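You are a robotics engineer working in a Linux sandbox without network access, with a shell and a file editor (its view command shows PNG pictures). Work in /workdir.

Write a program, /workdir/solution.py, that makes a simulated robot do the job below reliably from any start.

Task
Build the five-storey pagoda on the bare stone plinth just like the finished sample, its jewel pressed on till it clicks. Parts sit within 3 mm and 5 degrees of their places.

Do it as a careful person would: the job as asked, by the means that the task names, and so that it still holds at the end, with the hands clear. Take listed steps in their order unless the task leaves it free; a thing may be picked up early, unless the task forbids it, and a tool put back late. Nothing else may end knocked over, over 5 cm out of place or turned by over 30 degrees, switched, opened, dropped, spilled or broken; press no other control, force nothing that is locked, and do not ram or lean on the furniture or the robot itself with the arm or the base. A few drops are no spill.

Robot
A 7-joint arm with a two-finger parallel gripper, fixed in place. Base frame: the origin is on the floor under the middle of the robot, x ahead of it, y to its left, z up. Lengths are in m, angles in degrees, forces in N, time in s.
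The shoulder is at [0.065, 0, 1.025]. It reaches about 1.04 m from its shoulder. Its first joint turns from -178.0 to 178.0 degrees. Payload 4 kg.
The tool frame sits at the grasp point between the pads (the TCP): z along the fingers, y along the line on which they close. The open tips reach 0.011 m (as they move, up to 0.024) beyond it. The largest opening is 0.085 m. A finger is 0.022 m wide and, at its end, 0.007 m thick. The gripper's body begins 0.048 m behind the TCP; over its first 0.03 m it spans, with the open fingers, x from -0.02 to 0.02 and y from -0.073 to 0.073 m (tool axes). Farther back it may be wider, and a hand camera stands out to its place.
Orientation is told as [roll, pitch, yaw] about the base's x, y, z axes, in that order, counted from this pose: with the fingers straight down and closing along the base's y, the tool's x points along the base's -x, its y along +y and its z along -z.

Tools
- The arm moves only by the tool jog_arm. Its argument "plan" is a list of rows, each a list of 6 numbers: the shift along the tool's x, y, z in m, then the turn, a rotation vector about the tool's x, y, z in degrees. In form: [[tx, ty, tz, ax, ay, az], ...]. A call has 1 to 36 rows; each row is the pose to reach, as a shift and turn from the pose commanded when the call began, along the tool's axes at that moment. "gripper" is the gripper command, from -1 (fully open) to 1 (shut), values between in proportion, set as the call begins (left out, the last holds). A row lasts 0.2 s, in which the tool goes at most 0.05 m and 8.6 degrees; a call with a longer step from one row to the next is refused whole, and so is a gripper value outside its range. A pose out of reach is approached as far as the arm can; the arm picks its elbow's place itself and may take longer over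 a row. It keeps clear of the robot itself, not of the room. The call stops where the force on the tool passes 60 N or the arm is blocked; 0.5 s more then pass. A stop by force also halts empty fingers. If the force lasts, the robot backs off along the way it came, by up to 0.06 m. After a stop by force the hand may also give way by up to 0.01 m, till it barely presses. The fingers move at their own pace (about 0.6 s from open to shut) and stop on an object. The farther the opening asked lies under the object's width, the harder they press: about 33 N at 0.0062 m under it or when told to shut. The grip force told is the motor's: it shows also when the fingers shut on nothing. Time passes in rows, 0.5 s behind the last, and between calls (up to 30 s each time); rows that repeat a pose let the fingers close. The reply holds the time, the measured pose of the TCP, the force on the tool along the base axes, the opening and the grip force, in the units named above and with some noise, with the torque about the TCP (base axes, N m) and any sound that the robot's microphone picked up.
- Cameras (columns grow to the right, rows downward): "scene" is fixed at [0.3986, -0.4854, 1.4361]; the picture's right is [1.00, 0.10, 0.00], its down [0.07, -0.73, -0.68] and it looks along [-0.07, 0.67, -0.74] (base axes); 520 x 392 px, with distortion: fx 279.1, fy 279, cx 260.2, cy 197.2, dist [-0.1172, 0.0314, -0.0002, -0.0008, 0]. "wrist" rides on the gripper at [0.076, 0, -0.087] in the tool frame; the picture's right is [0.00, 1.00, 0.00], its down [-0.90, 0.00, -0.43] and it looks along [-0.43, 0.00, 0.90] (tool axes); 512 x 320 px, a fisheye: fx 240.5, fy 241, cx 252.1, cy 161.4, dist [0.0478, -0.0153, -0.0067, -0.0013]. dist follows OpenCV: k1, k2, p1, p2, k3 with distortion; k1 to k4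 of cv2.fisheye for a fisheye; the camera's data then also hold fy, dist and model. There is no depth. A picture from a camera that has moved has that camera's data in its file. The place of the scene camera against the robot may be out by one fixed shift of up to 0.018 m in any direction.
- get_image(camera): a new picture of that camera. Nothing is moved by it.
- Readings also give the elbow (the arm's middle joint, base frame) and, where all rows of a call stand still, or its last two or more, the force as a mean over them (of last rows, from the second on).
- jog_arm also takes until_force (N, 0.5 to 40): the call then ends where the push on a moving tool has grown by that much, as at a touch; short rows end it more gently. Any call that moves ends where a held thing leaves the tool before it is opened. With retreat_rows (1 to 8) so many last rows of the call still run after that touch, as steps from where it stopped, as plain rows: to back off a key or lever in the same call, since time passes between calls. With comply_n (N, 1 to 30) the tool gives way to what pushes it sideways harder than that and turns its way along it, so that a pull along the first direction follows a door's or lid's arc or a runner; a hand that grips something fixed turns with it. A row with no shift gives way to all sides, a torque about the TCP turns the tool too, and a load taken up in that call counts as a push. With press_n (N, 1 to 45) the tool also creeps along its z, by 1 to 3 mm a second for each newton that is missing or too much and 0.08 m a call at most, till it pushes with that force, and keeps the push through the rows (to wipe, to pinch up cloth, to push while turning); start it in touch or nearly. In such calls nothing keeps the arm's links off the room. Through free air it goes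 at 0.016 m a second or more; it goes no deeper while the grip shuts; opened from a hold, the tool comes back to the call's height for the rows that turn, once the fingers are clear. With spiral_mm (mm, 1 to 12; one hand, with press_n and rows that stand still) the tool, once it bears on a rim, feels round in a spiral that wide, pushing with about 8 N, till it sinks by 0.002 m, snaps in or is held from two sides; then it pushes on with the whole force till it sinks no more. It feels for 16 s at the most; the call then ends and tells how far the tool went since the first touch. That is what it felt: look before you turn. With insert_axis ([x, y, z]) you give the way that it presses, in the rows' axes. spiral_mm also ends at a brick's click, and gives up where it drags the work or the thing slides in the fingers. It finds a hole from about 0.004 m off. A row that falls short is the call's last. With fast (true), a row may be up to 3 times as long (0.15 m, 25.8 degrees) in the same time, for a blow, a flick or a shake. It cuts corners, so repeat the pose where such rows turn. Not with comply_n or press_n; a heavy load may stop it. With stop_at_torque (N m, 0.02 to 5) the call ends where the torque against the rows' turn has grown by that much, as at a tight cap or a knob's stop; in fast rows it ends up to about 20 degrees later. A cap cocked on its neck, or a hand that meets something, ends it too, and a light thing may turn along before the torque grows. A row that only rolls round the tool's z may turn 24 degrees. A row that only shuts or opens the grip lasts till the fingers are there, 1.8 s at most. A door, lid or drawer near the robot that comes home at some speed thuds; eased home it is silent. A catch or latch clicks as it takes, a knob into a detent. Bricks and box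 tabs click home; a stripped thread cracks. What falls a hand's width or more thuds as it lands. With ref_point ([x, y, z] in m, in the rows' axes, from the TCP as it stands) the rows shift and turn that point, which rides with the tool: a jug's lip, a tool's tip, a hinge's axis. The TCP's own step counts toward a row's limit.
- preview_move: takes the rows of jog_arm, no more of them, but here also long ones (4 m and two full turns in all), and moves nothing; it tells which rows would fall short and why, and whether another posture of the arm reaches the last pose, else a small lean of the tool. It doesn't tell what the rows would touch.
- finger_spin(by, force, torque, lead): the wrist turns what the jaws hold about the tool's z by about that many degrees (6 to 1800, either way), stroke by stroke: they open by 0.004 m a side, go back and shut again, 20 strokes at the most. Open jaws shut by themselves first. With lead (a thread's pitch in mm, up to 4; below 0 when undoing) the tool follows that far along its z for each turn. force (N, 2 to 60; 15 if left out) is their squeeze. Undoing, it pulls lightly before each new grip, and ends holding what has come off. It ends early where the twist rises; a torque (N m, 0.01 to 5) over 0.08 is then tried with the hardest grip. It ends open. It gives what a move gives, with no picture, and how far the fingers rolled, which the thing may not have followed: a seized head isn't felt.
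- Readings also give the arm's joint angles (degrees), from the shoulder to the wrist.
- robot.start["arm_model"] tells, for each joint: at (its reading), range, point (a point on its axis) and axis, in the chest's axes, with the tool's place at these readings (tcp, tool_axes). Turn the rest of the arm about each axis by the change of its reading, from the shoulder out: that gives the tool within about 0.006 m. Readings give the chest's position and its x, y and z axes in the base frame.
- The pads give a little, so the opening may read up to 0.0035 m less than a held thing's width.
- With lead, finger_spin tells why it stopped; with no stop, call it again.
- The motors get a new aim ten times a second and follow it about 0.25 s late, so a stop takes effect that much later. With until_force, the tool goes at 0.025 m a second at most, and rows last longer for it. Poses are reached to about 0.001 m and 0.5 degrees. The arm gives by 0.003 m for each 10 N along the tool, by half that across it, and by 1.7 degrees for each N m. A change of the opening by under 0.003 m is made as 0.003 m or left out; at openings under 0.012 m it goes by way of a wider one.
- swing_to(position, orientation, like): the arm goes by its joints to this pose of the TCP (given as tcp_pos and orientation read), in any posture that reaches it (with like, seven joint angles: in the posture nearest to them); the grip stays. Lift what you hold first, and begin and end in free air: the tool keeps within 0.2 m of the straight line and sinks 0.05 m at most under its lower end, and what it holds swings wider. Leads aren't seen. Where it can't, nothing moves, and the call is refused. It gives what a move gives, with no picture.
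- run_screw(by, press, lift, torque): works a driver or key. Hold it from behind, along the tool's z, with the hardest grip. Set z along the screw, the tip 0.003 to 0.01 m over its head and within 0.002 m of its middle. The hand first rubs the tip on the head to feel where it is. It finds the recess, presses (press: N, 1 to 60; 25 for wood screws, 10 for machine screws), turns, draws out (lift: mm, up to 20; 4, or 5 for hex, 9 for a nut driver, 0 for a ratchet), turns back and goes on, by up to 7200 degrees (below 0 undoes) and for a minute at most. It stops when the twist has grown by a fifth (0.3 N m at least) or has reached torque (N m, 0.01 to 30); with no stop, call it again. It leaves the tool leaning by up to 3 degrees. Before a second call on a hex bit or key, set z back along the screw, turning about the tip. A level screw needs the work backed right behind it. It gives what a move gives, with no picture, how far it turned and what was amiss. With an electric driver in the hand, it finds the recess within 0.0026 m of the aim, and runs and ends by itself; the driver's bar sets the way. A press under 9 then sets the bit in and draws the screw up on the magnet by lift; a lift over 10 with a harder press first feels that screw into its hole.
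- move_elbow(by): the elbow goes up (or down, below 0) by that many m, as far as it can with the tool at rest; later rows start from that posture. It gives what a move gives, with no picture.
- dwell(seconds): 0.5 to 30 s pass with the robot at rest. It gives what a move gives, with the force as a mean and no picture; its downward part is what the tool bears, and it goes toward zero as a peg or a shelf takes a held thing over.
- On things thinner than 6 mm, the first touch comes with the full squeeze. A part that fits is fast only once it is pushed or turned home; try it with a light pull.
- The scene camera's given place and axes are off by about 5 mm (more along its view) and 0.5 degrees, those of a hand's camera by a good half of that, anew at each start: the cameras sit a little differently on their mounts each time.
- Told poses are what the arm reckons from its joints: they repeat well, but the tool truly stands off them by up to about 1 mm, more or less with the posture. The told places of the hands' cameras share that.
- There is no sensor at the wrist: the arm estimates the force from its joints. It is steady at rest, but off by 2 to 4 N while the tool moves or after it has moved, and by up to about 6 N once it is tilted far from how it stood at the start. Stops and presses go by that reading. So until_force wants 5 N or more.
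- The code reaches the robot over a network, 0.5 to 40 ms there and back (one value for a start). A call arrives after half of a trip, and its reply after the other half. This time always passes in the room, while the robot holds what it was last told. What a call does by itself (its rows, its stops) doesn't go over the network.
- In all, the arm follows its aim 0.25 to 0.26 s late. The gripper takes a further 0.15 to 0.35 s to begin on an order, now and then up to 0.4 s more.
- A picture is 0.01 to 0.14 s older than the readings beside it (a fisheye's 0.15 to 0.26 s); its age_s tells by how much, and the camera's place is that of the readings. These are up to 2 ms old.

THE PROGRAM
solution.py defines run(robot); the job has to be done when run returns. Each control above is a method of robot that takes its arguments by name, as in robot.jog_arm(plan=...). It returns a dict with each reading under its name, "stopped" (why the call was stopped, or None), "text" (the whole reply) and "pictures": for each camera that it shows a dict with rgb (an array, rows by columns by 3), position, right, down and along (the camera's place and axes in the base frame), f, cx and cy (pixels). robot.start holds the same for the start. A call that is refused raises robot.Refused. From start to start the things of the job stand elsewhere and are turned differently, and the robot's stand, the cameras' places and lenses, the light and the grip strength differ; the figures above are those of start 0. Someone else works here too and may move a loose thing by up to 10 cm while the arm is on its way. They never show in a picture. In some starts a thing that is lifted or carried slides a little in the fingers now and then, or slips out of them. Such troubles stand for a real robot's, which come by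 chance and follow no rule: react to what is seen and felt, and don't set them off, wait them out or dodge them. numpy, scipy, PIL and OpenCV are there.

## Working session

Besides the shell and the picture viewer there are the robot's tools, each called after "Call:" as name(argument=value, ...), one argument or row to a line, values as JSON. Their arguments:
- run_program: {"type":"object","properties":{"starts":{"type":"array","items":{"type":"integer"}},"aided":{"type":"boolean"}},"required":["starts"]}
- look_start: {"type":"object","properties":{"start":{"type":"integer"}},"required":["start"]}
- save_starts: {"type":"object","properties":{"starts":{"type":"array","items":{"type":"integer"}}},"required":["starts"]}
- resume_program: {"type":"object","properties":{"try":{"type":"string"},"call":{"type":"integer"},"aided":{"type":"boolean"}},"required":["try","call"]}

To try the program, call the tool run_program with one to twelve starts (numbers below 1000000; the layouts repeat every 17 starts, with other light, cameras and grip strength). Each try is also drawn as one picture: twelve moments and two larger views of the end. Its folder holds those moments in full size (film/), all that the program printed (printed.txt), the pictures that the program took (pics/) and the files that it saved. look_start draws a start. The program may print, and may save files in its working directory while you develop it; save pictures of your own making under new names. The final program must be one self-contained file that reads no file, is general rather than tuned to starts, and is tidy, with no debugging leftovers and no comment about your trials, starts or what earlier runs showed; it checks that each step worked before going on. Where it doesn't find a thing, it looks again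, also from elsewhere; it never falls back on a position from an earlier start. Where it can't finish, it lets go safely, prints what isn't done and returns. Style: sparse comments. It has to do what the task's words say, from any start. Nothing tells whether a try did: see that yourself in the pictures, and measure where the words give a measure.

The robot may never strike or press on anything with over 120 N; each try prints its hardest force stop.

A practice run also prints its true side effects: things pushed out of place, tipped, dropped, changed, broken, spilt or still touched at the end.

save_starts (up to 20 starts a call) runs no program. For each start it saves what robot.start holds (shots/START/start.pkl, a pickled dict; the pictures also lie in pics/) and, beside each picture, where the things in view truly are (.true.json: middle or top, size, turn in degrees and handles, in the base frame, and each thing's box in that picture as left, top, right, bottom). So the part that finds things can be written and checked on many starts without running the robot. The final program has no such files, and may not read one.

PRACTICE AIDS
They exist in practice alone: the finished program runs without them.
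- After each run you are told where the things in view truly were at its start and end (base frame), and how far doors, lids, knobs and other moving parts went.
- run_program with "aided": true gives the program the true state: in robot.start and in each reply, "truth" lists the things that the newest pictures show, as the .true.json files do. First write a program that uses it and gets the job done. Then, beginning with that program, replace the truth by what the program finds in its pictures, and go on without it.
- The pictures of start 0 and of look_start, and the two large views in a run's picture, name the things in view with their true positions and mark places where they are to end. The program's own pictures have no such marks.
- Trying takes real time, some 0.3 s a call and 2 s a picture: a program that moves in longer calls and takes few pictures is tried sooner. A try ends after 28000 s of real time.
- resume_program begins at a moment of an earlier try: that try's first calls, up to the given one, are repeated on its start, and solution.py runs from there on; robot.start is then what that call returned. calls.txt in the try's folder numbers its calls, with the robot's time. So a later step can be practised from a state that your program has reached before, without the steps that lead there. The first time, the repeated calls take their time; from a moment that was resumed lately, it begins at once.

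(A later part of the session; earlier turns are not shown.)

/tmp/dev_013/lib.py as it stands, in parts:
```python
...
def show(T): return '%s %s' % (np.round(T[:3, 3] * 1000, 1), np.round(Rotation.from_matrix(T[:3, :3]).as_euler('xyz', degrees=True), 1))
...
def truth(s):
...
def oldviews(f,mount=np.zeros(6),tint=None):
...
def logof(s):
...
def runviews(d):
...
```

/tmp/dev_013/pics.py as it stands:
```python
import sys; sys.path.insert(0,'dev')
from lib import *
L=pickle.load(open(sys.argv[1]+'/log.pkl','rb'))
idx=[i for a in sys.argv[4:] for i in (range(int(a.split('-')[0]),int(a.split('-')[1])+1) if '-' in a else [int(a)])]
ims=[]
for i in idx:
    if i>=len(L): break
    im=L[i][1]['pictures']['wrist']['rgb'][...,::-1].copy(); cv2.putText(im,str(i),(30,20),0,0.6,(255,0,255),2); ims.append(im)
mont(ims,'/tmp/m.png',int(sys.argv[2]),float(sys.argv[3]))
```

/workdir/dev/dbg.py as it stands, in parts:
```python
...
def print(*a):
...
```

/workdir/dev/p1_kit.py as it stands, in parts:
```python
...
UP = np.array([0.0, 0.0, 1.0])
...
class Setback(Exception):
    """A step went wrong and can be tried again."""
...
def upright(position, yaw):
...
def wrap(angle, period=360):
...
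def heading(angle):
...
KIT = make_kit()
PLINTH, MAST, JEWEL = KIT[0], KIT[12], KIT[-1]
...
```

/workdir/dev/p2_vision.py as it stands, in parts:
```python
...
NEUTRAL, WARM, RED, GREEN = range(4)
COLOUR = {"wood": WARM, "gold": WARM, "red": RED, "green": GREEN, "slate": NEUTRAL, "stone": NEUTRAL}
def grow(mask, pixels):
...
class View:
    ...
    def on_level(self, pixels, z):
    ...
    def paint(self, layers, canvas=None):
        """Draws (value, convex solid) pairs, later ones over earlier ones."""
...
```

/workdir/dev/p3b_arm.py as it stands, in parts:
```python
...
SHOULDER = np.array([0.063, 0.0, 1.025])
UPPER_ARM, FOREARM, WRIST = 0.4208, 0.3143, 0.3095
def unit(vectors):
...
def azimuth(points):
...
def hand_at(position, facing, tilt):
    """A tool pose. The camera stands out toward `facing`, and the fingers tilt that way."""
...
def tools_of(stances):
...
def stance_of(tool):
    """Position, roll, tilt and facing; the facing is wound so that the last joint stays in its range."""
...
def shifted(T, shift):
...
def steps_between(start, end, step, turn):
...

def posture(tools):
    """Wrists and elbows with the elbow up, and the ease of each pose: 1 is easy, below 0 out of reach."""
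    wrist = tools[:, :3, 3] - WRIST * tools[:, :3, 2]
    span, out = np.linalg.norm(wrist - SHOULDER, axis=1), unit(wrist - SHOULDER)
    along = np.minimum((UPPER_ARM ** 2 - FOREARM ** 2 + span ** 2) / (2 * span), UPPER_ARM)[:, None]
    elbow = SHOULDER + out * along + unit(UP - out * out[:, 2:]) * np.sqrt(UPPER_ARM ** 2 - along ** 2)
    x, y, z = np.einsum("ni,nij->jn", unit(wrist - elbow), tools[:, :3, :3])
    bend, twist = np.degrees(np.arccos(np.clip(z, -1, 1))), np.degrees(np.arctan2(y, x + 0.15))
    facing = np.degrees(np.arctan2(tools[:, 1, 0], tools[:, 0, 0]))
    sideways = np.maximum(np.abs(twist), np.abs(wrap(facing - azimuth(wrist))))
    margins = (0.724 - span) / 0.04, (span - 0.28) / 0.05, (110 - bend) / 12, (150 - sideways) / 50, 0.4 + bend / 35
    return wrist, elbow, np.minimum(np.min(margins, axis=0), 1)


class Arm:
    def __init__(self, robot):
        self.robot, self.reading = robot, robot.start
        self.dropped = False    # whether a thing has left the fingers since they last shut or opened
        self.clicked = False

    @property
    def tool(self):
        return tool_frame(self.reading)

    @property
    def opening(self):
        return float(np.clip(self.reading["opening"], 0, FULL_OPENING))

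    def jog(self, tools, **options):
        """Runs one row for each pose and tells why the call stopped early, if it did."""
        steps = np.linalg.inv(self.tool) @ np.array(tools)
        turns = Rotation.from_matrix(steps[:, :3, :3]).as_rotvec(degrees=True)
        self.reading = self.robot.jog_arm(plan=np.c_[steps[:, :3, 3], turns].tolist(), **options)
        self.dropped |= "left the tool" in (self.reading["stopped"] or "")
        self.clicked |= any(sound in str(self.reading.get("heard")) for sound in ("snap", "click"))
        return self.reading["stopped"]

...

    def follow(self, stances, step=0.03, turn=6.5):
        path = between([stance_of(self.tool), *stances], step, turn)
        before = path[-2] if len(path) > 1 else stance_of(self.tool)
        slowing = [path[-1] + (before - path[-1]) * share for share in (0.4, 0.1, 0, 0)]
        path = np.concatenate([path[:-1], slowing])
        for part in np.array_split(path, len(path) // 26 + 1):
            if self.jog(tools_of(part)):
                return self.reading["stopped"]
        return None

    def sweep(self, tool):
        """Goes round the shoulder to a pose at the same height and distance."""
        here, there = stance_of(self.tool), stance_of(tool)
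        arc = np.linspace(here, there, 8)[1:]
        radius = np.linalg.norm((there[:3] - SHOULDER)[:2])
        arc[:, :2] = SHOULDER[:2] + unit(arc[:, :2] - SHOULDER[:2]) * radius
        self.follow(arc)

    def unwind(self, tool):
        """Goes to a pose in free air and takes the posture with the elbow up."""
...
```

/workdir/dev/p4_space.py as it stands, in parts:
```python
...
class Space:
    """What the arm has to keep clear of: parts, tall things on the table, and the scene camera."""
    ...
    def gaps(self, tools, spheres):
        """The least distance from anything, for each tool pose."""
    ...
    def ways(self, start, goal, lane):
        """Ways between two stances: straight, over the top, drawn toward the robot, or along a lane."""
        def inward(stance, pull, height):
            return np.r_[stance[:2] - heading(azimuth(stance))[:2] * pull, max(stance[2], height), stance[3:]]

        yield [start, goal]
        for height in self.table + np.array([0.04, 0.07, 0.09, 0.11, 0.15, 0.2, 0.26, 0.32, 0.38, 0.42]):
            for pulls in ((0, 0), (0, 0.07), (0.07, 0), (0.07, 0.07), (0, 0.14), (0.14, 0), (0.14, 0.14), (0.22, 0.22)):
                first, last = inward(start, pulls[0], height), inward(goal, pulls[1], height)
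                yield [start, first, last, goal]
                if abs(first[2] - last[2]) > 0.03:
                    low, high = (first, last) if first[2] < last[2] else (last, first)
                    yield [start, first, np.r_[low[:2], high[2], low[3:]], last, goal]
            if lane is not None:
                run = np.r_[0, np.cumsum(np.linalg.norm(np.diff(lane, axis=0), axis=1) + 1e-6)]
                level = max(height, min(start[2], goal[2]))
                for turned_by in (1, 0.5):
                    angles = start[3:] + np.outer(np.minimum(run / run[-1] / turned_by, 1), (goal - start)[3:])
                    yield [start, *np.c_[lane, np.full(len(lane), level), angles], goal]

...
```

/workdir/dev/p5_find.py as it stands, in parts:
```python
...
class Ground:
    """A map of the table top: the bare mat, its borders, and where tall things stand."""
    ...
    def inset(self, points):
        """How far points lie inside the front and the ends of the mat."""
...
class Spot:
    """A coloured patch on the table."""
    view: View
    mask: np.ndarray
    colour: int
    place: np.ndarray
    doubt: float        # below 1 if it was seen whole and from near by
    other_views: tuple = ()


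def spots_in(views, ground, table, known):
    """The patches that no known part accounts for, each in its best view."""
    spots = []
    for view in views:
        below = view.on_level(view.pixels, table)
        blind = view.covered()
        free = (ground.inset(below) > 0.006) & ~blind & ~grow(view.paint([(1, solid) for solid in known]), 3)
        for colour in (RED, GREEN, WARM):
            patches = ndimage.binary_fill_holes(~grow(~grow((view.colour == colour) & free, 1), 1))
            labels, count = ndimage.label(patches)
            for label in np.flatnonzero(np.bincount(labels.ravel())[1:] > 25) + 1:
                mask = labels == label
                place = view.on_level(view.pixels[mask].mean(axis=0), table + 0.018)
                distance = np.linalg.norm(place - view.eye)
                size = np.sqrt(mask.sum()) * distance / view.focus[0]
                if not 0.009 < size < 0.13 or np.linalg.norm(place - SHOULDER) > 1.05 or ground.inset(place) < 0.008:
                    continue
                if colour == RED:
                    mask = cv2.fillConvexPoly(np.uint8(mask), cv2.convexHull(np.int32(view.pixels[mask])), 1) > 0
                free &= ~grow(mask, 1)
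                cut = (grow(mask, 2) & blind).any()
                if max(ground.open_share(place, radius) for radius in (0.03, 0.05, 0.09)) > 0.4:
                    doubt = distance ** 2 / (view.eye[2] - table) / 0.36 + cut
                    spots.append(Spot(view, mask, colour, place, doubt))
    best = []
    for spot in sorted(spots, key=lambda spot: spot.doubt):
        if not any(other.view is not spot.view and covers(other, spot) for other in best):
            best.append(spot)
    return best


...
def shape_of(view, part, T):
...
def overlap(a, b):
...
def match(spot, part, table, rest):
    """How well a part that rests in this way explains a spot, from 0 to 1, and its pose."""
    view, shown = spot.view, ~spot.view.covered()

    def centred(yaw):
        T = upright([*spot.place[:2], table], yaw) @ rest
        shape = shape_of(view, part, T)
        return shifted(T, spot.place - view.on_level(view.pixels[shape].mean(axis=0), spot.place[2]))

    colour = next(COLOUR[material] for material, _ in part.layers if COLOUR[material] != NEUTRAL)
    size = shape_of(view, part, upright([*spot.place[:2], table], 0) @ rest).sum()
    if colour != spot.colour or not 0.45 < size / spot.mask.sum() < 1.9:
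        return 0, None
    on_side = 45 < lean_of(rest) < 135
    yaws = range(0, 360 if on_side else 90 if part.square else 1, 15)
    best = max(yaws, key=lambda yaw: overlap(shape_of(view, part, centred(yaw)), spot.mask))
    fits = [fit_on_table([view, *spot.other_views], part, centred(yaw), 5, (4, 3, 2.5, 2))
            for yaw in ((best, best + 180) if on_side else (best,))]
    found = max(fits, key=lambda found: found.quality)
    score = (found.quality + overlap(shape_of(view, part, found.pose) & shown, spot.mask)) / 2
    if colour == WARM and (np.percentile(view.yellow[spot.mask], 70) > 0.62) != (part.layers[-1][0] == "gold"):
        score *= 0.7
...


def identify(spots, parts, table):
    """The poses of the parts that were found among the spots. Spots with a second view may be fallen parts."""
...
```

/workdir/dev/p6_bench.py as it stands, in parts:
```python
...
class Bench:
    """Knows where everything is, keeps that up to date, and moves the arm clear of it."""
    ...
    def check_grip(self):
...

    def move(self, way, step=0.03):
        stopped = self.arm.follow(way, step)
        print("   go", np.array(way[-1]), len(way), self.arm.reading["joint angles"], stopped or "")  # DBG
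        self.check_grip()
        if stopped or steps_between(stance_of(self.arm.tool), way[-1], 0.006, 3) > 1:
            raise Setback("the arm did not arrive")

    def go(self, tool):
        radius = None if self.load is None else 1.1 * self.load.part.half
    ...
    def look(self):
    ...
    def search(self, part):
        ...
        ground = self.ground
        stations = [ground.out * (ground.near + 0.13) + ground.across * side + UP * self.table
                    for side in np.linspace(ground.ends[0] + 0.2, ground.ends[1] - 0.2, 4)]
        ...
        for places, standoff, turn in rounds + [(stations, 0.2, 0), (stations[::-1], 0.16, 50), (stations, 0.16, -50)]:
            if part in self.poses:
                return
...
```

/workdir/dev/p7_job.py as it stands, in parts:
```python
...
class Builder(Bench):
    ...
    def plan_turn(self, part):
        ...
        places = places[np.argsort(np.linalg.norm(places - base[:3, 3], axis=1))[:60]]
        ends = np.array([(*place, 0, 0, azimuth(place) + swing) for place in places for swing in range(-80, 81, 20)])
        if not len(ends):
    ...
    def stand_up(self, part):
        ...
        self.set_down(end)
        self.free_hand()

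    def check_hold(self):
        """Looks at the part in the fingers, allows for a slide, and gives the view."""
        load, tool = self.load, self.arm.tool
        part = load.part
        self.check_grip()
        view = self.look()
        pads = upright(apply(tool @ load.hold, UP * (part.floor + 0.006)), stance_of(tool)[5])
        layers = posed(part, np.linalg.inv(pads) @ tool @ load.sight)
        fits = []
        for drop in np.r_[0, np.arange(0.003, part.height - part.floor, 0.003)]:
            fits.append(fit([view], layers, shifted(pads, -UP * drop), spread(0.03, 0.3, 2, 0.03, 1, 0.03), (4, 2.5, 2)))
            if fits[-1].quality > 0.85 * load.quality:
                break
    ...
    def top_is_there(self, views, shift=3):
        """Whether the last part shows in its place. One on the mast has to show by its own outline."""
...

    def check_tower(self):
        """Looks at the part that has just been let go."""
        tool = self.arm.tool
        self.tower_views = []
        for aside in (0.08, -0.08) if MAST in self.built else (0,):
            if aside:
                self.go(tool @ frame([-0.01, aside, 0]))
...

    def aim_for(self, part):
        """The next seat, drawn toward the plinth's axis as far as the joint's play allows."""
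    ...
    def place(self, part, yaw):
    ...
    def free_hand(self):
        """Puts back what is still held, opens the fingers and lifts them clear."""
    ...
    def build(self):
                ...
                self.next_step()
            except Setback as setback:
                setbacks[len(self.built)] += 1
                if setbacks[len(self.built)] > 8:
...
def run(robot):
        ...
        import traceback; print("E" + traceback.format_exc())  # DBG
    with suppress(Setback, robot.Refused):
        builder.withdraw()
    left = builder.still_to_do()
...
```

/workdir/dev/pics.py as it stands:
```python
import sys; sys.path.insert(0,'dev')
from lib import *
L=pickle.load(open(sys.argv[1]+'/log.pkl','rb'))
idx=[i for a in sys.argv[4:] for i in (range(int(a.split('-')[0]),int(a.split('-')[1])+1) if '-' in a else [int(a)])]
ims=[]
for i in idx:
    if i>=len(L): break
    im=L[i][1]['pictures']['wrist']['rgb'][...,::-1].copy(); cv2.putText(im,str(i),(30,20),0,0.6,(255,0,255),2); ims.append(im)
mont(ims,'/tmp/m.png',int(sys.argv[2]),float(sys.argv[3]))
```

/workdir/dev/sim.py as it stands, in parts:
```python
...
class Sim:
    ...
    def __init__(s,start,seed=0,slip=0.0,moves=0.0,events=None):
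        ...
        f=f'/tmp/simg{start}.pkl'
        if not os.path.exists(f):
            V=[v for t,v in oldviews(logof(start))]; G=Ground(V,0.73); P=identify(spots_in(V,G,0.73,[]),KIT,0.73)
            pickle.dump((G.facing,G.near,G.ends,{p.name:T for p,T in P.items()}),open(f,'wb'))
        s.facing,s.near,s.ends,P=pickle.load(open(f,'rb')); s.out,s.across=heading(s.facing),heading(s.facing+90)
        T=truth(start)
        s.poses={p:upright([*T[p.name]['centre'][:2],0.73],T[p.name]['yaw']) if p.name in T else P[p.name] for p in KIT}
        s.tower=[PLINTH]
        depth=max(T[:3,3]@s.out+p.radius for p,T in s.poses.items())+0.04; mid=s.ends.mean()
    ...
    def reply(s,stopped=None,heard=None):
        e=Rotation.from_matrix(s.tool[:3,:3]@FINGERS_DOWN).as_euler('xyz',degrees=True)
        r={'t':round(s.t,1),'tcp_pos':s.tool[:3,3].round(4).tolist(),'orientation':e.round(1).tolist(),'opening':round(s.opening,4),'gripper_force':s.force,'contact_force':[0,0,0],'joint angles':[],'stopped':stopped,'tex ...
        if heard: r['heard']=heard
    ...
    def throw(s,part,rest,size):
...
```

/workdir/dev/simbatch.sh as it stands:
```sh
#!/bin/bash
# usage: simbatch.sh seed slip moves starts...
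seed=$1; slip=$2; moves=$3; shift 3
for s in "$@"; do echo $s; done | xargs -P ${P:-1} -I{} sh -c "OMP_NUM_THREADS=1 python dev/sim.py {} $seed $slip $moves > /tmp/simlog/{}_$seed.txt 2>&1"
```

View /tmp/m.png

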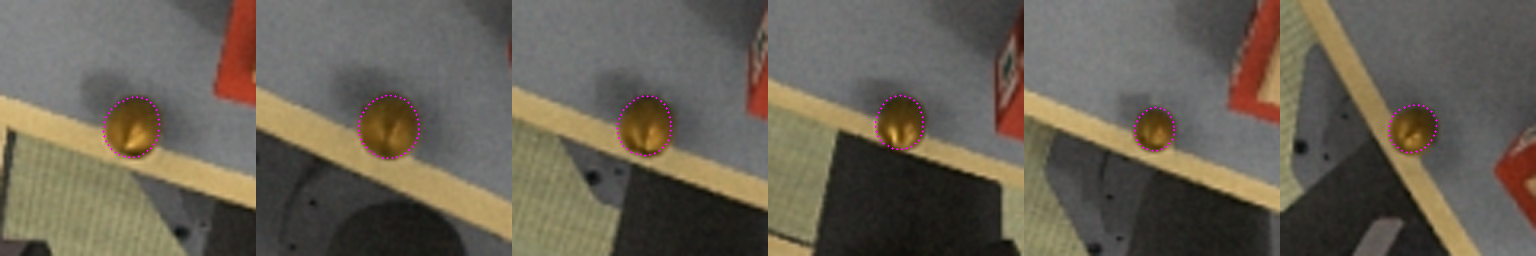

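```bash
cd /workdir && cat runs/022_start[13]/trace.txt runs/013_start0/trace.txt | grep "^   go" | python -c "
import sys,re,numpy as np
sys.path.insert(0,'dev')
from lib import *
E=[]
for l in sys.stdin:
    m=re.findall(r'\[([^\]]*)\]',l); st=np.array([float(x) for x in m[0].split()]); j=np.array([float(x) for x in m[1].split(',')])
    tools=tools_of(st[None]); w,e,ease=posture(tools); z=(unit(w-e)@tools[0,:3,:3])[0]; bend=np.degrees(np.arccos(z[2]))
    E.append(bend-j[5])
    if j[5]<24 or abs(j[2])>55 or j[3]<22: print(st,j,'bend %.0f ease %.2f'%(bend,ease[0]))
print(np.percentile(E,[0,5,50,95,100]))
"; for s in 15 16 2 5; do echo == $s; grep -v "^calib" /tmp/simlog/${s}_1.txt | cut -c1-150 | tail -22; done
```

```text
[ 0.46  0.61  0.84  0.   40.   34.71] [ 81.8  53.6  31.   83.8 -13.4  12.3 -23. ] bend 21 ease 1.00
[ 0.45  0.37  0.84  0.   28.   15.  ] [ 69.6  36.4  24.  111.7  12.8  11.9 -49.9] bend 21 ease 0.99
[ 0.45  0.37  0.82  0.   28.   15.  ] [ 70.   37.9  24.6 112.5  12.8   9.6 -50.2] bend 19 ease 0.94
[ 0.45  0.37  0.79  0.2  27.6  15.2 ] [ 69.5  42.7  24.2 112.8  11.4   5.4 -50.4] bend 17 ease 0.90
[ 0.51  0.29  0.79 -0.1  13.8  29.9 ] [ 27.   41.4  -9.  103.3  17.3  22.7 -18.4] bend 22 ease 1.00
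[ 0.59  0.45  1.09  0.2  14.   89.  ] [ 34.8  59.7 -33.9   2.   21.5 109.5  48.2] bend 111 ease -0.43
[ 0.39  0.36  0.79  0.1  14.1  45.  ] [ 38.7  38.7 -13.2 111.5  29.7  18.6 -30.4] bend 16 ease 0.86
[ 0.51 -0.08  0.82  0.   30.   34.62] [-54.8  40.9 -38.6 121.3 -13.3   9.3  74.6] bend 28 ease 0.77
[  0.52  -0.01   0.82  -0.    30.   -45.38] [ 54.8  45.6  57.1 122.9 -49.   15.6 -12.5] bend 27 ease 0.78
[  0.56  -0.03   0.84   0.     0.   -85.38] [ 31.6  51.8  63.1  94.7 -50.2  65.8 -40.4] bend 49 ease 1.00
[  0.37  -0.13   0.89   0.    10.   -22.83] [ 26.6  16.3  60.8 129.7 -28.   35.6  31.1] bend 29 ease 0.94
[  0.41  -0.13   0.85   0.     0.   -82.76] [ 23.8  39.7  66.6 118.1 -46.3  54.  -14.2] bend 38 ease 1.00
[  0.45  -0.27   0.83  -0.     7.   -94.7 ] [  8.2  49.4  64.9 104.2 -48.5  55.4 -19.7] bend 40 ease 1.00
[  0.45  -0.27   0.82  -0.     7.   -94.78] [  7.9  50.1  63.6 105.5 -50.   53.1 -18.6] bend 38 ease 1.00
[  0.45  -0.27   0.79   0.2    6.9  -94.7 ] [  6.   53.6  60.5 106.  -54.2  50.4 -16.2] bend 34 ease 1.00
[  0.41  -0.08   0.79  -0.2    6.7  -19.6 ] [  9.3  32.   29.1 130.4 -47.   20.1  39.7] bend 14 ease 0.81
[  0.48  -0.32   0.85   0.     0.   -99.3 ] [ -6.9  51.7  58.   87.  -45.9  67.4 -26.4] bend 54 ease 1.00
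[ 0.38 -0.01  0.79  0.5   0.    0.1 ] [ 15.8  31.3  23.2 129.5 -28.9  23.9  31.1] bend 21 ease 0.91
[ 0.4   0.42  0.81  0.   20.7  32.43] [ 67.   38.   16.7 106.9  -7.6  17.5 -16.4] bend 18 ease 0.90
[ 0.44  0.36  0.81  0.   20.7  32.43] [ 52.4  35.5  10.  111.9  -5.9  12.7  -7.2] bend 13 ease 0.77
[ 0.45  0.41  0.81  0.   20.7  32.52] [ 57.2  40.4  12.2 102.8  -6.6  17.4 -10.8] bend 18 ease 0.93
[-16.75  -7.89  -1.04   0.86  18.37]
== 15
Trying again: the mast had fallen over.
Stopped: the mast had fallen over.
Not done: put on the mast, put on the lotus collar, put on the nine-ring sleeve, put on the flame ornament, put on the jewel, press the jewel home.
   t 63 flame ornament -> [0.18 0.33] lean 0
   t 404 mast -> [ 0.77 -0.03] lean 98
   BAD hit t 425
   t 434 set down mast lean 98 gap 0.0
   BAD hit t 459
   t 467 set down mast lean 98 gap 0.0
   BAD hit t 492
   t 500 set down mast lean 98 gap 0.0
   BAD hit t 525
   t 533 set down mast lean 99 gap 0.0
   BAD hit t 558
   t 566 set down mast lean 99 gap 0.0
   BAD hit t 591
   t 599 set down mast lean 98 gap 0.0
   BAD hit t 624
   t 632 set down mast lean 99 gap 0.0
   BAD hit t 657
   t 665 set down mast lean 99 gap 0.0
RESULT 15 1 tower 12 clicked False off 0.8 t 677 real 27
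== 16
Trying again: no clear way for the arm.
Trying again: no clear way for the arm.
Trying again: no clear way for the arm.
Stopped: no clear way for the arm.
Not done: put on the flame ornament, put on the jewel, press the jewel home.
   t 181 medium storey -> [0.62 0.21] lean 180
   t 215 set down medium storey lean 102 gap 0.0
   t 263 set down medium storey lean 12 gap 0.0
   t 481 spire foot -> [ 0.78 -0.12] lean 0
   t 511 spire foot -> [0.61 0.24] lean 90
   t 563 set down spire foot lean 0 gap 0.0
   t 598 spire foot -> [0.61 0.25] lean 90
   t 640 set down spire foot lean 12 gap 0.0
   t 741 lotus collar -> [0.59 0.21] lean 90
   t 782 set down lotus collar lean 90 gap 0.0
   t 821 set down lotus collar lean 12 gap 0.0
   t 923 flame ornament -> [0.16 0.52] lean 90
   t 957 set down flame ornament lean 90 gap 0.0
   t 969 jewel -> [0.37 0.36] lean 0
   t 1004 set down flame ornament lean 0 gap 0.0
   t 1039 flame ornament -> [0.45 0.42] lean 90
RESULT 16 1 tower 15 clicked False off 1.3 t 1085 real 34
== 2
Trying again: the largest storey slipped out.
Trying again: the medium storey slipped out.
Trying again: the smallest storey slipped out.
Trying again: the flame ornament is not where it was.
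Trying again: the flame ornament is not where it was.
Stopped: the hand cannot get at the fallen flame ornament.
Not done: put on the flame ornament, put on the jewel, press the jewel home.
   t 71 flame ornament -> [0.29 0.31] lean 0
   t 616 jewel -> [0.33 0.29] lean 0
RESULT 2 1 tower 15 clicked False off 0.9 t 650 real 41
== 5
Trying again: the largest roof slipped out.
Trying again: the medium storey slipped out.
Trying again: the smallest storey slipped out.
Trying again: the mast slipped out.
Trying again: the nine-ring sleeve slipped out.
Trying again: the flame ornament is not where it was.
Trying again: the flame ornament is not where it was.
Trying again: the flame ornament is not where it was.
Trying again: the flame ornament is not where it was.
Trying again: the flame ornament is not where it was.
Trying again: the flame ornament is not where it was.
Trying again: the flame ornament is not where it was.
Trying again: the flame ornament is not where it was.
Stopped: the flame ornament is not where it was.
Not done: put on the flame ornament, put on the jewel, press the jewel home.
   t 82 flame ornament -> [0.25 0.41] lean 0
   t 582 jewel -> [0.3  0.39] lean 0
RESULT 5 1 tower 15 clicked False off 1.0 t 952 real 51
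```

```bash
cd /workdir && cat runs/022_start[13]/trace.txt runs/013_start0/trace.txt <(head -24 runs/022_start2/trace.txt) | grep "^   go" | python -c "
import sys,re,numpy as np
sys.path.insert(0,'dev')
from lib import *
E=[]
def sb(st):
    tools=tools_of(st[None]); w,e,ease=posture(tools); out=unit(w-SHOULDER)[0]
    return np.degrees(np.arccos(out@tools[0,:3,2])-np.arccos(out@unit(w-e)[0])), np.degrees(np.arccos(unit(w-e)[0]@tools[0,:3,2]))
for l in sys.stdin:
    m=re.findall(r'\[([^\]]*)\]',l); st=np.array([float(x) for x in m[0].split()]); j=np.array([float(x) for x in m[1].split(',')])
    a,b=sb(st); E.append((a,b,j[5]))
    if j[5]<24: print(st,j[5],'signed %.0f up %.0f'%(a,b))
E=np.array(E); print(np.percentile(E[:,2]-E[:,0],[0,5,50,95,100]))
for t in np.linspace(0,1,6): print(sb(np.array([ 0.45,0.25,0.85,0,30,78.54])*(1-t)+t*np.array([0.39,0.32,0.85,0,30,-1.46])))
for r in (0.31,0.35,0.4,0.5,0.6,0.7): print(r,[round(sb(np.array([r,0,0.755,0,t,f]))[0]) for t,f in ((0,0),(14,0),(14,60),(28,60),(28,90),(65,60),(65,80),(65,100),(-25,0),(-25,80))])
"
```

```text
[ 0.46  0.61  0.84  0.   40.   34.71] 12.3 signed 12 up 21
[ 0.45  0.37  0.84  0.   28.   15.  ] 11.9 signed 12 up 21
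[ 0.45  0.37  0.82  0.   28.   15.  ] 9.6 signed 9 up 19
[ 0.45  0.37  0.79  0.2  27.6  15.2 ] 5.4 signed 5 up 17
[ 0.51  0.29  0.79 -0.1  13.8  29.9 ] 22.7 signed 22 up 22
[ 0.39  0.36  0.79  0.1  14.1  45.  ] 18.6 signed 16 up 16
[ 0.51 -0.08  0.82  0.   30.   34.62] 9.3 signed 10 up 28
[  0.52  -0.01   0.82  -0.    30.   -45.38] 15.6 signed 9 up 27
[  0.41  -0.08   0.79  -0.2    6.7  -19.6 ] 20.1 signed 14 up 14
[ 0.38 -0.01  0.79  0.5   0.    0.1 ] 23.9 signed 21 up 21
[ 0.4   0.42  0.81  0.   20.7  32.43] 17.5 signed 16 up 18
[ 0.44  0.36  0.81  0.   20.7  32.43] 12.7 signed 12 up 13
[ 0.45  0.41  0.81  0.   20.7  32.52] 17.4 signed 18 up 18
[-1.4  -0.45  1.07  7.82 16.75]
(np.float64(15.777147759536598), np.float64(30.50667581459444))
(np.float64(2.678356004256523), np.float64(18.8337379733803))
(np.float64(-5.496058666934111), np.float64(8.786492566691907))
(np.float64(-5.531440207773596), np.float64(8.883547689004635))
(np.float64(2.5854654737406033), np.float64(18.927777166305475))
(np.float64(15.636145940992272), np.float64(30.52568371222994))
0.31 [3, -30, -8, -10, 16, 20, 39, 56, 42, 20]
0.35 [10, -20, -1, -5, 20, 18, 40, 59, 48, 24]
0.4 [17, -10, 6, 1, 25, 18, 42, 62, 55, 30]
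0.5 [30, 4, 19, 12, 36, 20, 47, 72, 69, 42]
0.6 [43, 18, 32, 24, 49, 25, 56, 85, 87, 55]
0.7 [59, 31, 46, 37, 64, 34, 69, 113, 116, 72]
```

```bash
cd /workdir && cat runs/022_start[13]/trace.txt runs/013_start0/trace.txt <(head -24 runs/022_start2/trace.txt) | grep "^   go" | python -c "
import sys,re,numpy as np
sys.path.insert(0,'dev')
from lib import *
E=[]
for l in sys.stdin:
    m=re.findall(r'\[([^\]]*)\]',l); st=np.array([float(x) for x in m[0].split()]); j=np.array([float(x) for x in m[1].split(',')])
    tools=tools_of(st[None]); w,e,ease=posture(tools); out=unit(w-SHOULDER)[0]
    up=unit(UP-out*out[2]); side=np.cross(up,out)
    el=heading(j[0])*np.sin(np.radians(j[1]))+UP*np.cos(np.radians(j[1]))
    ang=lambda v: np.degrees(np.arctan2(v@side,v@up))
    E.append((ang(el),ang(-tools[0,:3,2]),wrap(st[5]-azimuth(w[0])),st[4],j[3],azimuth(w[0])))
E=np.array(E); E=E[E[:,4]>30]
A=np.c_[E[:,1],E[:,2],E[:,5],np.ones(len(E))]; c=np.linalg.lstsq(A,E[:,0],rcond=None)[0]; print(c,(A@c-E[:,0]).std(),E[:,0].std(),np.abs(E[:,0]).max())
print(E[np.argsort(-np.abs(E[:,1]))[:12]])
print(E[np.argsort(-np.abs(E[:,0]))[:8]])
"
```

```text
[ 0.76 -0.23 -0.32 14.62] 8.181595187264326 13.911438762580115 45.47838208262011
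[[-24.83 -26.38  62.33  30.   121.3  -27.71]
 [ 36.99  26.15 -61.42  30.   122.9   16.04]
 [ 30.41  25.16 -57.78  30.    97.    64.27]
 [-33.98 -25.12  57.64  30.    93.6   28.85]
 [ 24.4   21.59 -30.12  40.    83.8   64.83]
 [-12.02 -21.08  34.95  35.1   44.     3.45]
 [-10.36 -20.79  34.8   35.    42.2    3.4 ]
 [ -9.59 -20.46  34.38  35.    41.9    3.47]
 [ 15.74  17.49 -38.12  27.6  112.8   53.32]
 [ 14.4   17.4  -38.42  28.   112.5   53.42]
 [ 13.89  17.24 -38.42  28.   111.7   53.42]
 [ -7.08 -13.4   39.24  21.2   45.1   12.26]]
[[ 45.48   0.   -81.93   0.    94.7   -3.45]
 [ 44.82   6.32 -63.91   6.9  106.   -30.79]
 [ 44.26   6.4  -63.91   7.   104.2  -30.79]
 [ 44.13   6.38 -64.     7.   105.5  -30.78]
 [ 42.7    0.   -61.8    0.    87.   -37.5 ]
 [ 38.2    0.   -62.22   0.   118.1  -20.54]
 [ 36.99  26.15 -61.42  30.   122.9   16.04]
 [ 35.15   0.   -11.94   0.    73.4  -34.68]]
```

```bash
cd /workdir && cat > dev/ed.py <<'EOF'
def sub(f,a,b,n=1):
    f='dev/'+f; s=open(f).read(); assert s.count(a)>=1,(f,a); open(f,'w').write(s.replace(a,b,n))
def between(f,a,b,new):
    f='dev/'+f; s=open(f).read(); i=s.index(a); j=s.index(b,i+1) if b else len(s); open(f,'w').write(s[:i]+new+s[j:])
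EOF
python - <<'EOF'
import sys; sys.path.insert(0,'dev')
from ed import *
between('p3b_arm.py','def posture','class Arm','''def posture(tools):
    """Wrists, elbows, and the ease of each pose: 1 is easy, below 0 out of reach. The elbow leans with the hand."""
    fingers = tools[:, :3, 2]
    wrist = tools[:, :3, 3] - WRIST * fingers
    span, out = np.linalg.norm(wrist - SHOULDER, axis=1), unit(wrist - SHOULDER)
    along = np.minimum((UPPER_ARM ** 2 - FOREARM ** 2 + span ** 2) / (2 * span), UPPER_ARM)[:, None]
    ahead = (fingers * out).sum(axis=1)
    aside = unit(out * ahead[:, None] - fingers)
    elbow = SHOULDER + out * along + aside * np.sqrt(UPPER_ARM ** 2 - along ** 2)
    bend = np.degrees(np.arccos(ahead) - np.arccos(np.minimum((unit(wrist - elbow) * out).sum(axis=1), 1)))
    roll = np.abs(wrap(np.degrees(np.arctan2(tools[:, 1, 0], tools[:, 0, 0])) - azimuth(wrist)))
    margins = ((0.724 - span) / 0.04, (span - 0.28) / 0.05, (110 - bend) / 12, (bend - 4) / 20,
               (150 - roll) / 50, (aside[:, 2] - 0.1) / 0.4)
    return wrist, elbow, np.minimum(np.min(margins, axis=0), 1)


''')
between('p3b_arm.py','    def follow','    def sweep','''    def follow(self, stances, step=0.03, turn=6.5):
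        """Goes along straight legs, slowing at the end. Tells whether it got there."""
        path = between([stance_of(self.tool), *stances], step, turn)
        before = path[-2] if len(path) > 1 else stance_of(self.tool)
        slowing = [path[-1] + (before - path[-1]) * share for share in (0.4, 0.1, 0, 0)]
        path = np.concatenate([path[:-1], slowing])
        for rows in np.array_split(path, len(path) // 26 + 1):
            stopped = self.jog(tools_of(between([stance_of(self.tool), *rows], 0.04, 8)))
            if stopped or steps_between(stance_of(self.tool), rows[-1], 0.02, 8) > 1:
                return False
        return steps_between(stance_of(self.tool), path[-1], 0.006, 3) < 1

''')
sub('p3b_arm.py','''    def jog(self''','''    @property
    def tangled(self):
        """Whether the wrist has flipped over."""
        *_, twist, bend, _ = self.reading["joint angles"]
        return bend < 0 or abs(twist) > 120

    def jog(self''')
between('p6_bench.py','    def move','    def go','''    def move(self, way, step=0.03):
        arrived = self.arm.follow(way, step)
        print("   go", np.array(way[-1]), len(way), self.arm.reading["joint angles"], self.arm.reading["stopped"] or "")  # DBG
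        self.check_grip()
        if not arrived:
            raise Setback("the arm did not arrive")

''')
sub('p4_space.py','''                if abs(first[2] - last[2]) > 0.03:''','''                if max(start[4], goal[4]) > 30:
                    steep = [np.r_[end[:4], min(end[4], 10), end[5]] for end in (first, last)]
                    yield [start, first, *steep, last, goal]
                if abs(first[2] - last[2]) > 0.03:''')
# spots
sub('p5_find.py','''    mask: np.ndarray
''','''    mask: np.ndarray
    shown: np.ndarray   # where in the view it could have been made out
''')
sub('p5_find.py','''        free = (ground.inset(below) > 0.006) & ~blind & ~grow(view.paint([(1, solid) for solid in known]), 3)
''','''        shown = (ground.inset(below) > 0.006) & ~blind & ~grow(view.paint([(1, solid) for solid in known]), 3)
        free = shown.copy()
''')
sub('p5_find.py','''                cut = (grow(mask, 2) & blind).any()
''','''                cut = 0.8 * (grow(mask, 2) & blind).any() + 0.2 * (grow(mask, 2) & ~shown).any()
''')
sub('p5_find.py','Spot(view, mask, colour','Spot(view, mask, shown, colour')
between('p5_find.py','    view, shown = spot.view, ~spot','    on_side =','''    view = spot.view

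    def shape(T):
        return shape_of(view, part, T) & spot.shown

    def centred(yaw):
        T = upright([*spot.place[:2], table], yaw) @ rest
        for _ in range(4):
            pixels = view.pixels[shape(T)]
            step = spot.place - view.on_level(pixels.mean(axis=0), spot.place[2]) if len(pixels) else np.zeros(3)
            T = shifted(T, step)
            if np.linalg.norm(step) < 0.002:
                break
        return T

    colour = next(COLOUR[material] for material, _ in part.layers if COLOUR[material] != NEUTRAL)
    if colour != spot.colour or not 0.45 < shape(centred(0)).sum() / spot.mask.sum() < 1.9:
        return 0, None
''')
sub('p5_find.py','overlap(shape_of(view, part, centred(yaw)), spot.mask)','overlap(shape(centred(yaw)), spot.mask)')
sub('p5_find.py','overlap(shape_of(view, part, found.pose) & shown, spot.mask)','overlap(shape(found.pose), spot.mask)')
between('p6_bench.py','        stations = [ground.out','            if part in self.poses:','''        middle, front = ([ground.out * (ground.near + depth) + ground.across * side + UP * self.table
                          for side in np.linspace(ground.ends[0] + 0.18, ground.ends[1] - 0.18, count)]
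                         for depth, count in ((0.13, 4), (-0.02, 6)))
        rounds = [([self.hint], 0.17, 0), ([self.hint], 0.15, 70)] if self.hint is not None else []
        rounds += [(middle, 0.2, 0), (front[::-1], 0.14, 0), (middle, 0.16, 50), (middle[::-1], 0.16, -50)]
        for places, standoff, turn in rounds:
''')
between('p7_job.py','    def check_tower','    def aim_for','''    def check_tower(self):
        """Looks down at the part that has just been let go. The slim spire needs a look from both sides."""
        self.tower_views = [] if MAST in self.built else [self.look()]
        self.tower_in_doubt = not (self.tower_views and self.top_is_there(self.tower_views))

''')
sub('p7_job.py','for swing in range(-80, 81, 20)','for swing in range(-105, 106, 15)')
sub('p7_job.py','''            except Setback as setback:
                setbacks''','''            except (Setback, self.robot.Refused) as setback:
                setbacks''')
sub('p7_job.py','''                self.free_hand()

    def withdraw(self):
        """Lets go and takes the hand up and back toward the robot."""
        self.free_hand()
        if self.ground is not None:
            facing = azimuth(self.arm.tool[:3, 3])
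            self.go(hand_at(SHOULDER + heading(facing) * 0.4 + UP * 0.12, facing, 25))
''','''                self.free_hand()
                if self.arm.tangled:
                    self.withdraw()

    def withdraw(self):
        """Takes the hand up and back toward the robot, and sets the wrist right."""
        facing = azimuth(self.arm.tool[:3, 3])
        rest = hand_at(SHOULDER + heading(facing) * 0.4 + UP * 0.16, facing, 25)
        if self.ground is not None:
            with suppress(Setback):
                self.go(rest)
        if self.arm.tangled and self.arm.tool[2, 3] > self.table + 0.4:
            self.arm.unwind(rest)
''')
sub('p7_job.py','''    with suppress(Setback, robot.Refused):
        builder.withdraw()''','''    with suppress(robot.Refused):
        builder.free_hand()
        builder.withdraw()''')
sub('sim.py',"'joint angles':[]","'joint angles':[0,0,0,0,0,50,0]")
# true layouts for the sim: jewel from the best known source
sub('sim.py',"""        if not os.path.exists(f):
            V=[v for t,v in oldviews(logof(start))]; G=Ground(V,0.73); P=identify(spots_in(V,G,0.73,[]),KIT,0.73)""","""        if not os.path.exists(f):
            V=[v for t,v in oldviews(logof(start))]; G=Ground(V,0.73); P=identify(spots_in(V,G,0.73,[]),KIT,0.73); T=truth(start)
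            print('layout',start,'missing',[p.name for p in KIT if p not in P],'wrong',[p.name for p in P if p.name in T and np.hypot(*(np.array(T[p.name]['centre'][:2])-P[p][:2,3]))>0.008])""")
sub('sim.py',"if p.name in T else P[p.name] for p in KIT}\n","if p.name in T else P.get(p.name,np.eye(4)) for p in KIT}\n        for p in KIT:\n            if s.poses[p][2,3]==0: s.poses[p]=upright([0.4,0.3,0.73],0); s.notes=[]; s.throw(p,np.eye(4),0.1)\n")
EOF
rm /tmp/simg*.pkl; cat > /tmp/t.py <<'EOF'
import sys; sys.path.insert(0,'dev')
from lib import *
S,V=runviews('runs/022_start2'); V=[v for t,v in V]
G=Ground(V[1:23],S['table']); t=time.time()
sp=spots_in(V[1:20],G,S['table'],[]); F=identify([s for s in sp if s.doubt<1.4],KIT,S['table']); print(len(sp),len(F),time.time()-t)
print(show(F[JEWEL]))
for s in sp:
    M=sorted([(round(match(s,p,S['table'],np.eye(4))[0],2),p.name) for p in KIT])[::-1]; print('%.2f'%s.doubt,s.place,[(float(a),b) for a,b in M[:2]])
EOF
python /tmp/t.py; P=2 dev/simbatch.sh 1 0.3 0.03 0 1 2 3 4 5 6 7 8 9 10 11 12 13 14 15 16; cd /tmp/simlog; grep -h "RESULT\|Stopped\|Error\|BAD\|layout" *_1.txt | uniq | cut -c1-150
```

```text
24 17 3.7654824256896973
[169.  354.7 729.8] [-0.  0. -0.]
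0.49 [0.46 0.32 0.75] [(0.95, 'plinth'), (0.62, 'largest roof')]
0.50 [ 0.75 -0.07  0.75] [(0.97, 'large storey'), (0.69, 'medium storey')]
0.51 [0.54 0.03 0.75] [(0.81, 'nine-ring sleeve'), (0.46, 'jewel')]
0.51 [0.4  0.23 0.75] [(0.92, 'lotus collar'), (0.0, 'spire foot')]
0.51 [0.24 0.36 0.75] [(0.93, 'largest storey'), (0.65, 'large storey')]
0.51 [0.38 0.44 0.75] [(0.9, 'largest roof'), (0.6, 'large roof')]
0.51 [0.56 0.17 0.75] [(0.91, 'large roof'), (0.59, 'largest roof')]
0.51 [0.07 0.51 0.75] [(0.9, 'small storey'), (0.73, 'smallest storey')]
0.53 [0.14 0.62 0.75] [(0.94, 'medium roof'), (0.61, 'small roof')]
0.58 [0.19 0.47 0.75] [(0.91, 'smallest storey'), (0.64, 'small storey')]
0.64 [0.31 0.28 0.75] [(0.85, 'flame ornament'), (0.64, 'jewel')]
0.70 [0.46 0.12 0.75] [(0.81, 'spire foot'), (0.51, 'medium roof')]
0.70 [ 0.6  -0.03  0.75] [(0.77, 'mast'), (0.68, 'nine-ring sleeve')]
0.70 [ 0.68 -0.11  0.75] [(0.92, 'medium storey'), (0.67, 'large storey')]
0.71 [0.17 0.36 0.75] [(0.91, 'jewel'), (0.57, 'flame ornament')]
0.71 [0.75 0.06 0.75] [(0.95, 'smallest roof'), (0.51, 'small roof')]
0.83 [0.26 0.54 0.75] [(0.9, 'small roof'), (0.59, 'medium roof')]
1.04 [0.38 0.25 0.75] [(0.0, 'spire foot'), (0.0, 'smallest storey')]
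1.35 [0.41 0.21 0.75] [(0.0, 'spire foot'), (0.0, 'smallest storey')]
1.43 [0.53 0.56 0.75] [(0.0, 'spire foot'), (0.0, 'smallest storey')]
1.67 [0.19 0.35 0.75] [(0.86, 'jewel'), (0.57, 'mast')]
2.61 [ 0.58 -0.01  0.75] [(0.91, 'mast'), (0.88, 'nine-ring sleeve')]
3.01 [0.23 0.45 0.75] [(0.0, 'spire foot'), (0.0, 'smallest storey')]
3.02 [0.53 0.05 0.75] [(0.82, 'nine-ring sleeve'), (0.74, 'jewel')]
layout 0 missing ['lotus collar', 'flame ornament'] wrong []
RESULT 0 1 tower 17 clicked True off 0.8 t 915 real 54
layout 10 missing ['smallest storey', 'jewel'] wrong []
Stopped: the large storey was not found on the table.
RESULT 10 1 tower 3 clicked False off 1.2 t 161 real 38
layout 11 missing [] wrong ['medium storey', 'flame ornament']
RESULT 11 1 tower 17 clicked True off 0.9 t 703 real 34
layout 12 missing [] wrong []
RESULT 12 1 tower 17 clicked True off 1.3 t 813 real 48
layout 13 missing [] wrong []
RESULT 13 1 tower 17 clicked True off 1.1 t 636 real 52
layout 14 missing ['largest roof'] wrong ['flame ornament']
RESULT 14 1 tower 17 clicked True off 0.8 t 893 real 46
layout 15 missing ['flame ornament'] wrong []
RESULT 15 1 tower 17 clicked True off 0.8 t 798 real 39
layout 16 missing [] wrong []
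Stopped: the flame ornament slipped out.
RESULT 16 1 tower 15 clicked False off 1.3 t 1103 real 62
layout 1 missing [] wrong []
Stopped: the flame ornament had fallen over.
RESULT 1 1 tower 15 clicked False off 0.8 t 1054 real 50
layout 2 missing ['flame ornament'] wrong ['spire foot']
Stopped: the flame ornament was not found on the table.
RESULT 2 1 tower 15 clicked False off 0.3 t 1108 real 66
layout 3 missing [] wrong ['spire foot']
RESULT 3 1 tower 17 clicked True off 1.0 t 930 real 45
layout 4 missing ['flame ornament'] wrong ['nine-ring sleeve']
   BAD hit t 504
RESULT 4 1 tower 17 clicked True off 0.8 t 876 real 44
layout 5 missing [] wrong ['flame ornament']
Stopped: the mast was not found on the table.
RESULT 5 1 tower 1 clicked False off 0.0 t 36 real 33
layout 6 missing [] wrong ['flame ornament']
Stopped: the hand cannot get at the fallen spire foot.
RESULT 6 1 tower 11 clicked False off 1.0 t 437 real 32
layout 7 missing [] wrong []
Stopped: the largest storey was not found on the table.
RESULT 7 1 tower 1 clicked False off 0.0 t 118 real 36
layout 8 missing ['flame ornament'] wrong ['large storey']
Stopped: the flame ornament slipped out.
RESULT 8 1 tower 16 clicked False off 0.8 t 829 real 42
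layout 9 missing ['largest storey', 'flame ornament'] wrong []
RESULT 9 1 tower 17 clicked True off 1.0 t 717 real 44
```

```bash
cd /tmp/sim; for s in 10 5 7; do echo == $s; grep "^   t " ../simlog/${s}_1.txt | tail -4; grep -v "^   go\|^   pic" ${s}_1/trace.txt | tail -14 | cut -c1-170; done; cd /workdir; python dev/pics.py /tmp/sim/5_1 4 0.7 0-11
```

```text
== 10
   t 0 jewel -> [0.43 0.17] lean 0
   t 33 flame ornament -> [0.26 0.27] lean 0
   t 140 large storey -> [0.49 0.1 ] lean 90
  fit [502.9  52.1 729.2] [ 0.  0. 40.] 0.92 0.98 416
   shut  F [0, 0, 0] open 0.05 33  
  sight [-0.5  0.1 -0.5] [0.  0.4 0. ] 0.99 328
  station (230, np.float64(0.095), 0) 3.7
   carry 2 z 0.127 clutter 3.6/10
Trying again: the large storey slipped out.
  sorted 1 2 2 []
  sorted 0 0 0 []
  sorted 0 0 0 []
  sorted 0 0 0 []
  sorted 0 0 0 []
  sorted 0 0 0 []
Stopped: the large storey was not found on the table.
Not done: put on the large storey, put on the large roof, put on the medium storey, put on the medium roof, put on the small storey, put on the small roof, put on the sma
== 5
  sorted 10 20 14 ['medium roof', 'small storey', 'small roof', 'plinth', 'smallest storey', 'flame ornament', 'largest roof', 'largest storey', 'nine-ring sleeve', 'larg
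calib [-0.09  1.23 -0.46 -1.55 -0.66 -0.25  1.74] rms 0.13627918481279022 25 sway 0.04244927185270848
  sorted 10 20 14 ['medium roof', 'small storey', 'small roof', 'plinth', 'smallest storey', 'largest roof', 'flame ornament', 'largest storey', 'nine-ring sleeve', 'larg
  sorted 0 0 0 []
  sorted 1 1 0 []
  sorted 0 0 0 []
  sorted 0 0 0 []
Stopped: the mast was not found on the table.
Not done: put on the largest storey, put on the largest roof, put on the large storey, put on the large roof, put on the medium storey, put on the medium roof, put on the
== 7
   t 67 flame ornament -> [0.53 0.22] lean 0
   t 88 largest storey -> [0.36 0.37] lean 90
   t 112 smallest storey -> [0.18 0.65] lean 0
Trying again: the largest storey slipped out.
   match flame ornament 0.96 q 0.95 lean 0 [527.5 224.2 730.1] [ 0.   0.  47.9]
   match flame ornament 0.50 q 0.35 lean 90 [528.  224.6 730.1] [ 0.   0.  47.7]
   match flame ornament 0.45 q 0.28 lean 90 [526.  227.2 731.2] [ 0.   0.  93.9]
   match flame ornament 0.49 q 0.27 lean 90 [527.3 227.  731.2] [ 0.   0.  90.1]
   match flame ornament 0.62 q 0.39 lean 180 [528.8 225.1 730.1] [ 0.   0.  48.5]
  sorted 2 2 2 ['flame ornament']
  sorted 0 0 0 []
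  sorted 0 0 0 []
  sorted 0 0 0 []
  sorted 0 0 0 []
  sorted 0 0 0 []
Stopped: the largest storey was not found on the table.
Not done: put on the largest storey, put on the largest roof, put on the large storey, put on the large roof, put on the medium storey, put on the medium roof, put on the
```

View /tmp/m.png

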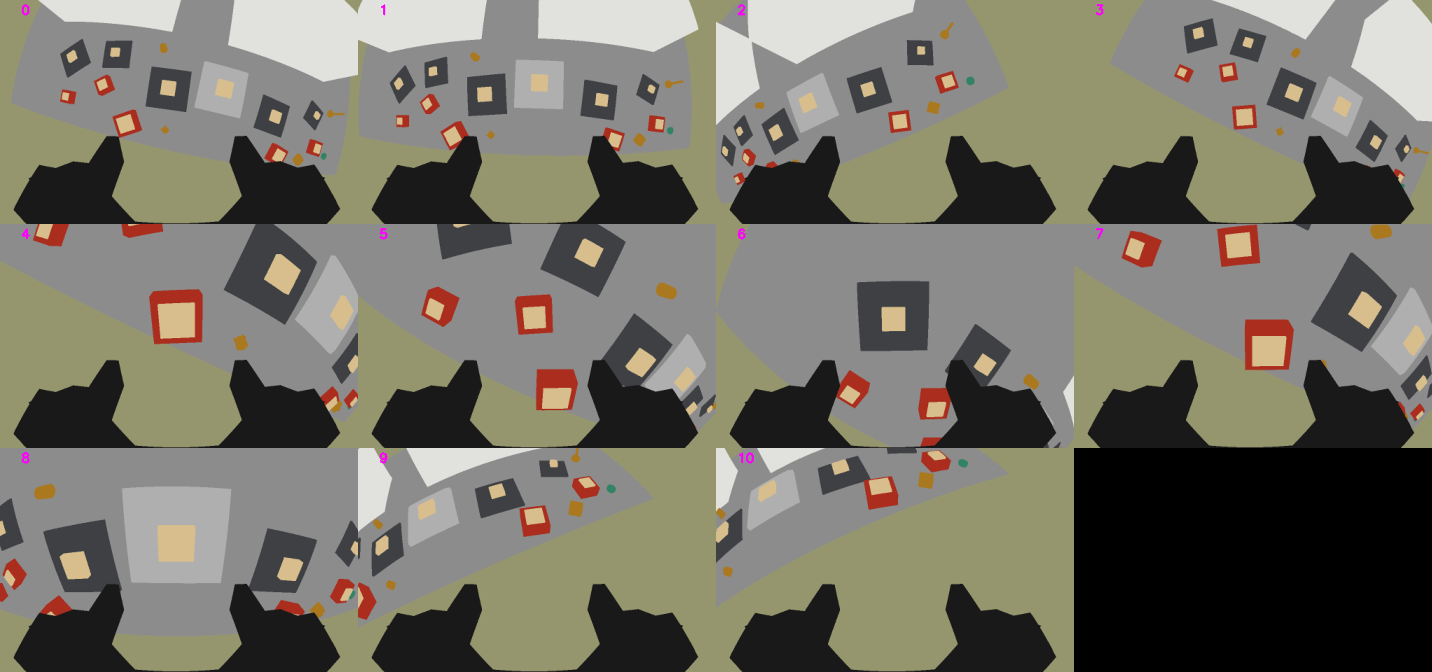

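```bash
cd /workdir; for s in 10 5 7; do echo == $s; grep  "^   go" /tmp/sim/${s}_1/trace.txt | tail -4 | cut -c1-60; done; cat > /tmp/t.py <<'EOF'
import sys; sys.path.insert(0,'dev')
import sim, lib
from lib import *
R=Space.route; n=[0]
def route(self,start,goal,spheres,lr=None):
    try: return R(self,start,goal,spheres,lr)
    except Setback:
        n[0]+=1
        if n[0]<3:
            print('NOWAY',start,goal); p=between([start,goal],0.04,15); t=tools_of(np.r_[[start],p]); print(' gap',self.gaps(t,spheres)*1000,'\n ease',posture(t)[2], self.floor-self.table)
        raise
Space.route=route
L=Bench.look_at
def look_at(self,*a):
    try: return L(self,*a)
    except Setback as e:
        if 'viewpoint' in str(e): print('NOVIEW',a)
        raise
Bench.look_at=look_at
os.chdir('/tmp/sim'); lib.run(sim.Sim(int(sys.argv[1]),1,0.3,0.03))
EOF
for s in 5 10; do python /tmp/t.py $s | cut -c1-200 | head -20; done
```

```text
== 10
   go [ 0.44  0.06  0.89 -0.   10.    9.64] 1 [0, 0, 0, 0, 0
   go [ 0.36  0.07  0.83 -0.   50.   13.07] 5 [0, 0, 0, 0, 0
   go [ 0.36  0.07  0.83 -0.   50.   13.07] 1 [0, 0, 0, 0, 0
   go [ 0.45  0.09  1.18  0.   25.   13.08] 5 [0, 0, 0, 0, 0
== 5
   go [ 0.18  0.48  0.85  0.    0.   76.05] 1 [0, 0, 0, 0, 0
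   go [ 0.44  0.39  0.85  0.    0.   45.47] 1 [0, 0, 0, 0, 0
   go [ 0.32  0.09  0.88  0.   50.   19.51] 5 [0, 0, 0, 0, 0
   go [ 0.31  0.07  0.83  0.   50.   16.95] 1 [0, 0, 0, 0, 0
== 7
   go [  0.52   0.23   0.85   0.     0.   -34.15] 1 [0, 0, 0
   go [ 0.52  0.21  0.85  0.    0.   65.85] 1 [0, 0, 0, 0, 0
   go [ 0.22  0.2   0.91  0.   50.   51.23] 5 [0, 0, 0, 0, 0
   go [ 0.31  0.31  1.18  0.   25.   51.21] 5 [0, 0, 0, 0, 0
NOWAY [ 0.32  0.09  0.88  0.   50.   19.5 ] [ 0.39  0.08  0.85 -0.   50.   14.06]
NOWAY [ 0.32  0.09  0.88  0.   50.   19.5 ] [0.55 0.08 0.85 0.   0.   9.94]
calib [-0.09  1.23 -0.46 -1.55 -0.66 -0.25  1.74] rms 0.13627918482099718 25 sway 0.04244927185258457
Stopped: the mast was not found on the table.
Not done: put on the largest storey, put on the largest roof, put on the large storey, put on the large roof, put on the medium storey, put on the medium roof, put on the small storey, put on the smal
NOWAY [ 0.32  0.44  0.85  0.    0.   60.2 ] [ 0.31  0.24  0.82  0.   50.   44.03]
NOWAY [ 0.32  0.44  0.85  0.    0.   60.2 ] [ 0.21  0.17  0.82  0.   50.   48.61]
calib [-0.02  0.99  2.51 -1.87 -0.3   0.11 -0.79] rms 0.11646078922635912 46 sway 0.030502075657135103
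Trying again: the medium storey slipped out.
Trying again: the smallest storey slipped out.
Trying again: the smallest storey is not in its place.
Trying again: the smallest storey had fallen over.
Trying again: the smallest roof slipped out.
Trying again: the smallest roof slipped out.
Trying again: the mast slipped out.
Stopped: the mast was not found on the table.
Not done: put on the mast, put on the lotus collar, put on the nine-ring sleeve, put on the flame ornament, put on the jewel, press the jewel home./workdir/dev/p3b_arm.py:67: RuntimeWarning: invalid value encountered in arccos
  bend = np.degrees(np.arccos(ahead) - np.arccos(np.minimum((unit(wrist - elbow) * out).sum(axis=1), 1)))
/workdir/dev/p3b_arm.py:67: RuntimeWarning: invalid value encountered in arccos
  bend = np.degrees(np.arccos(ahead) - np.arccos(np.minimum((unit(wrist - elbow) * out).sum(axis=1), 1)))
```

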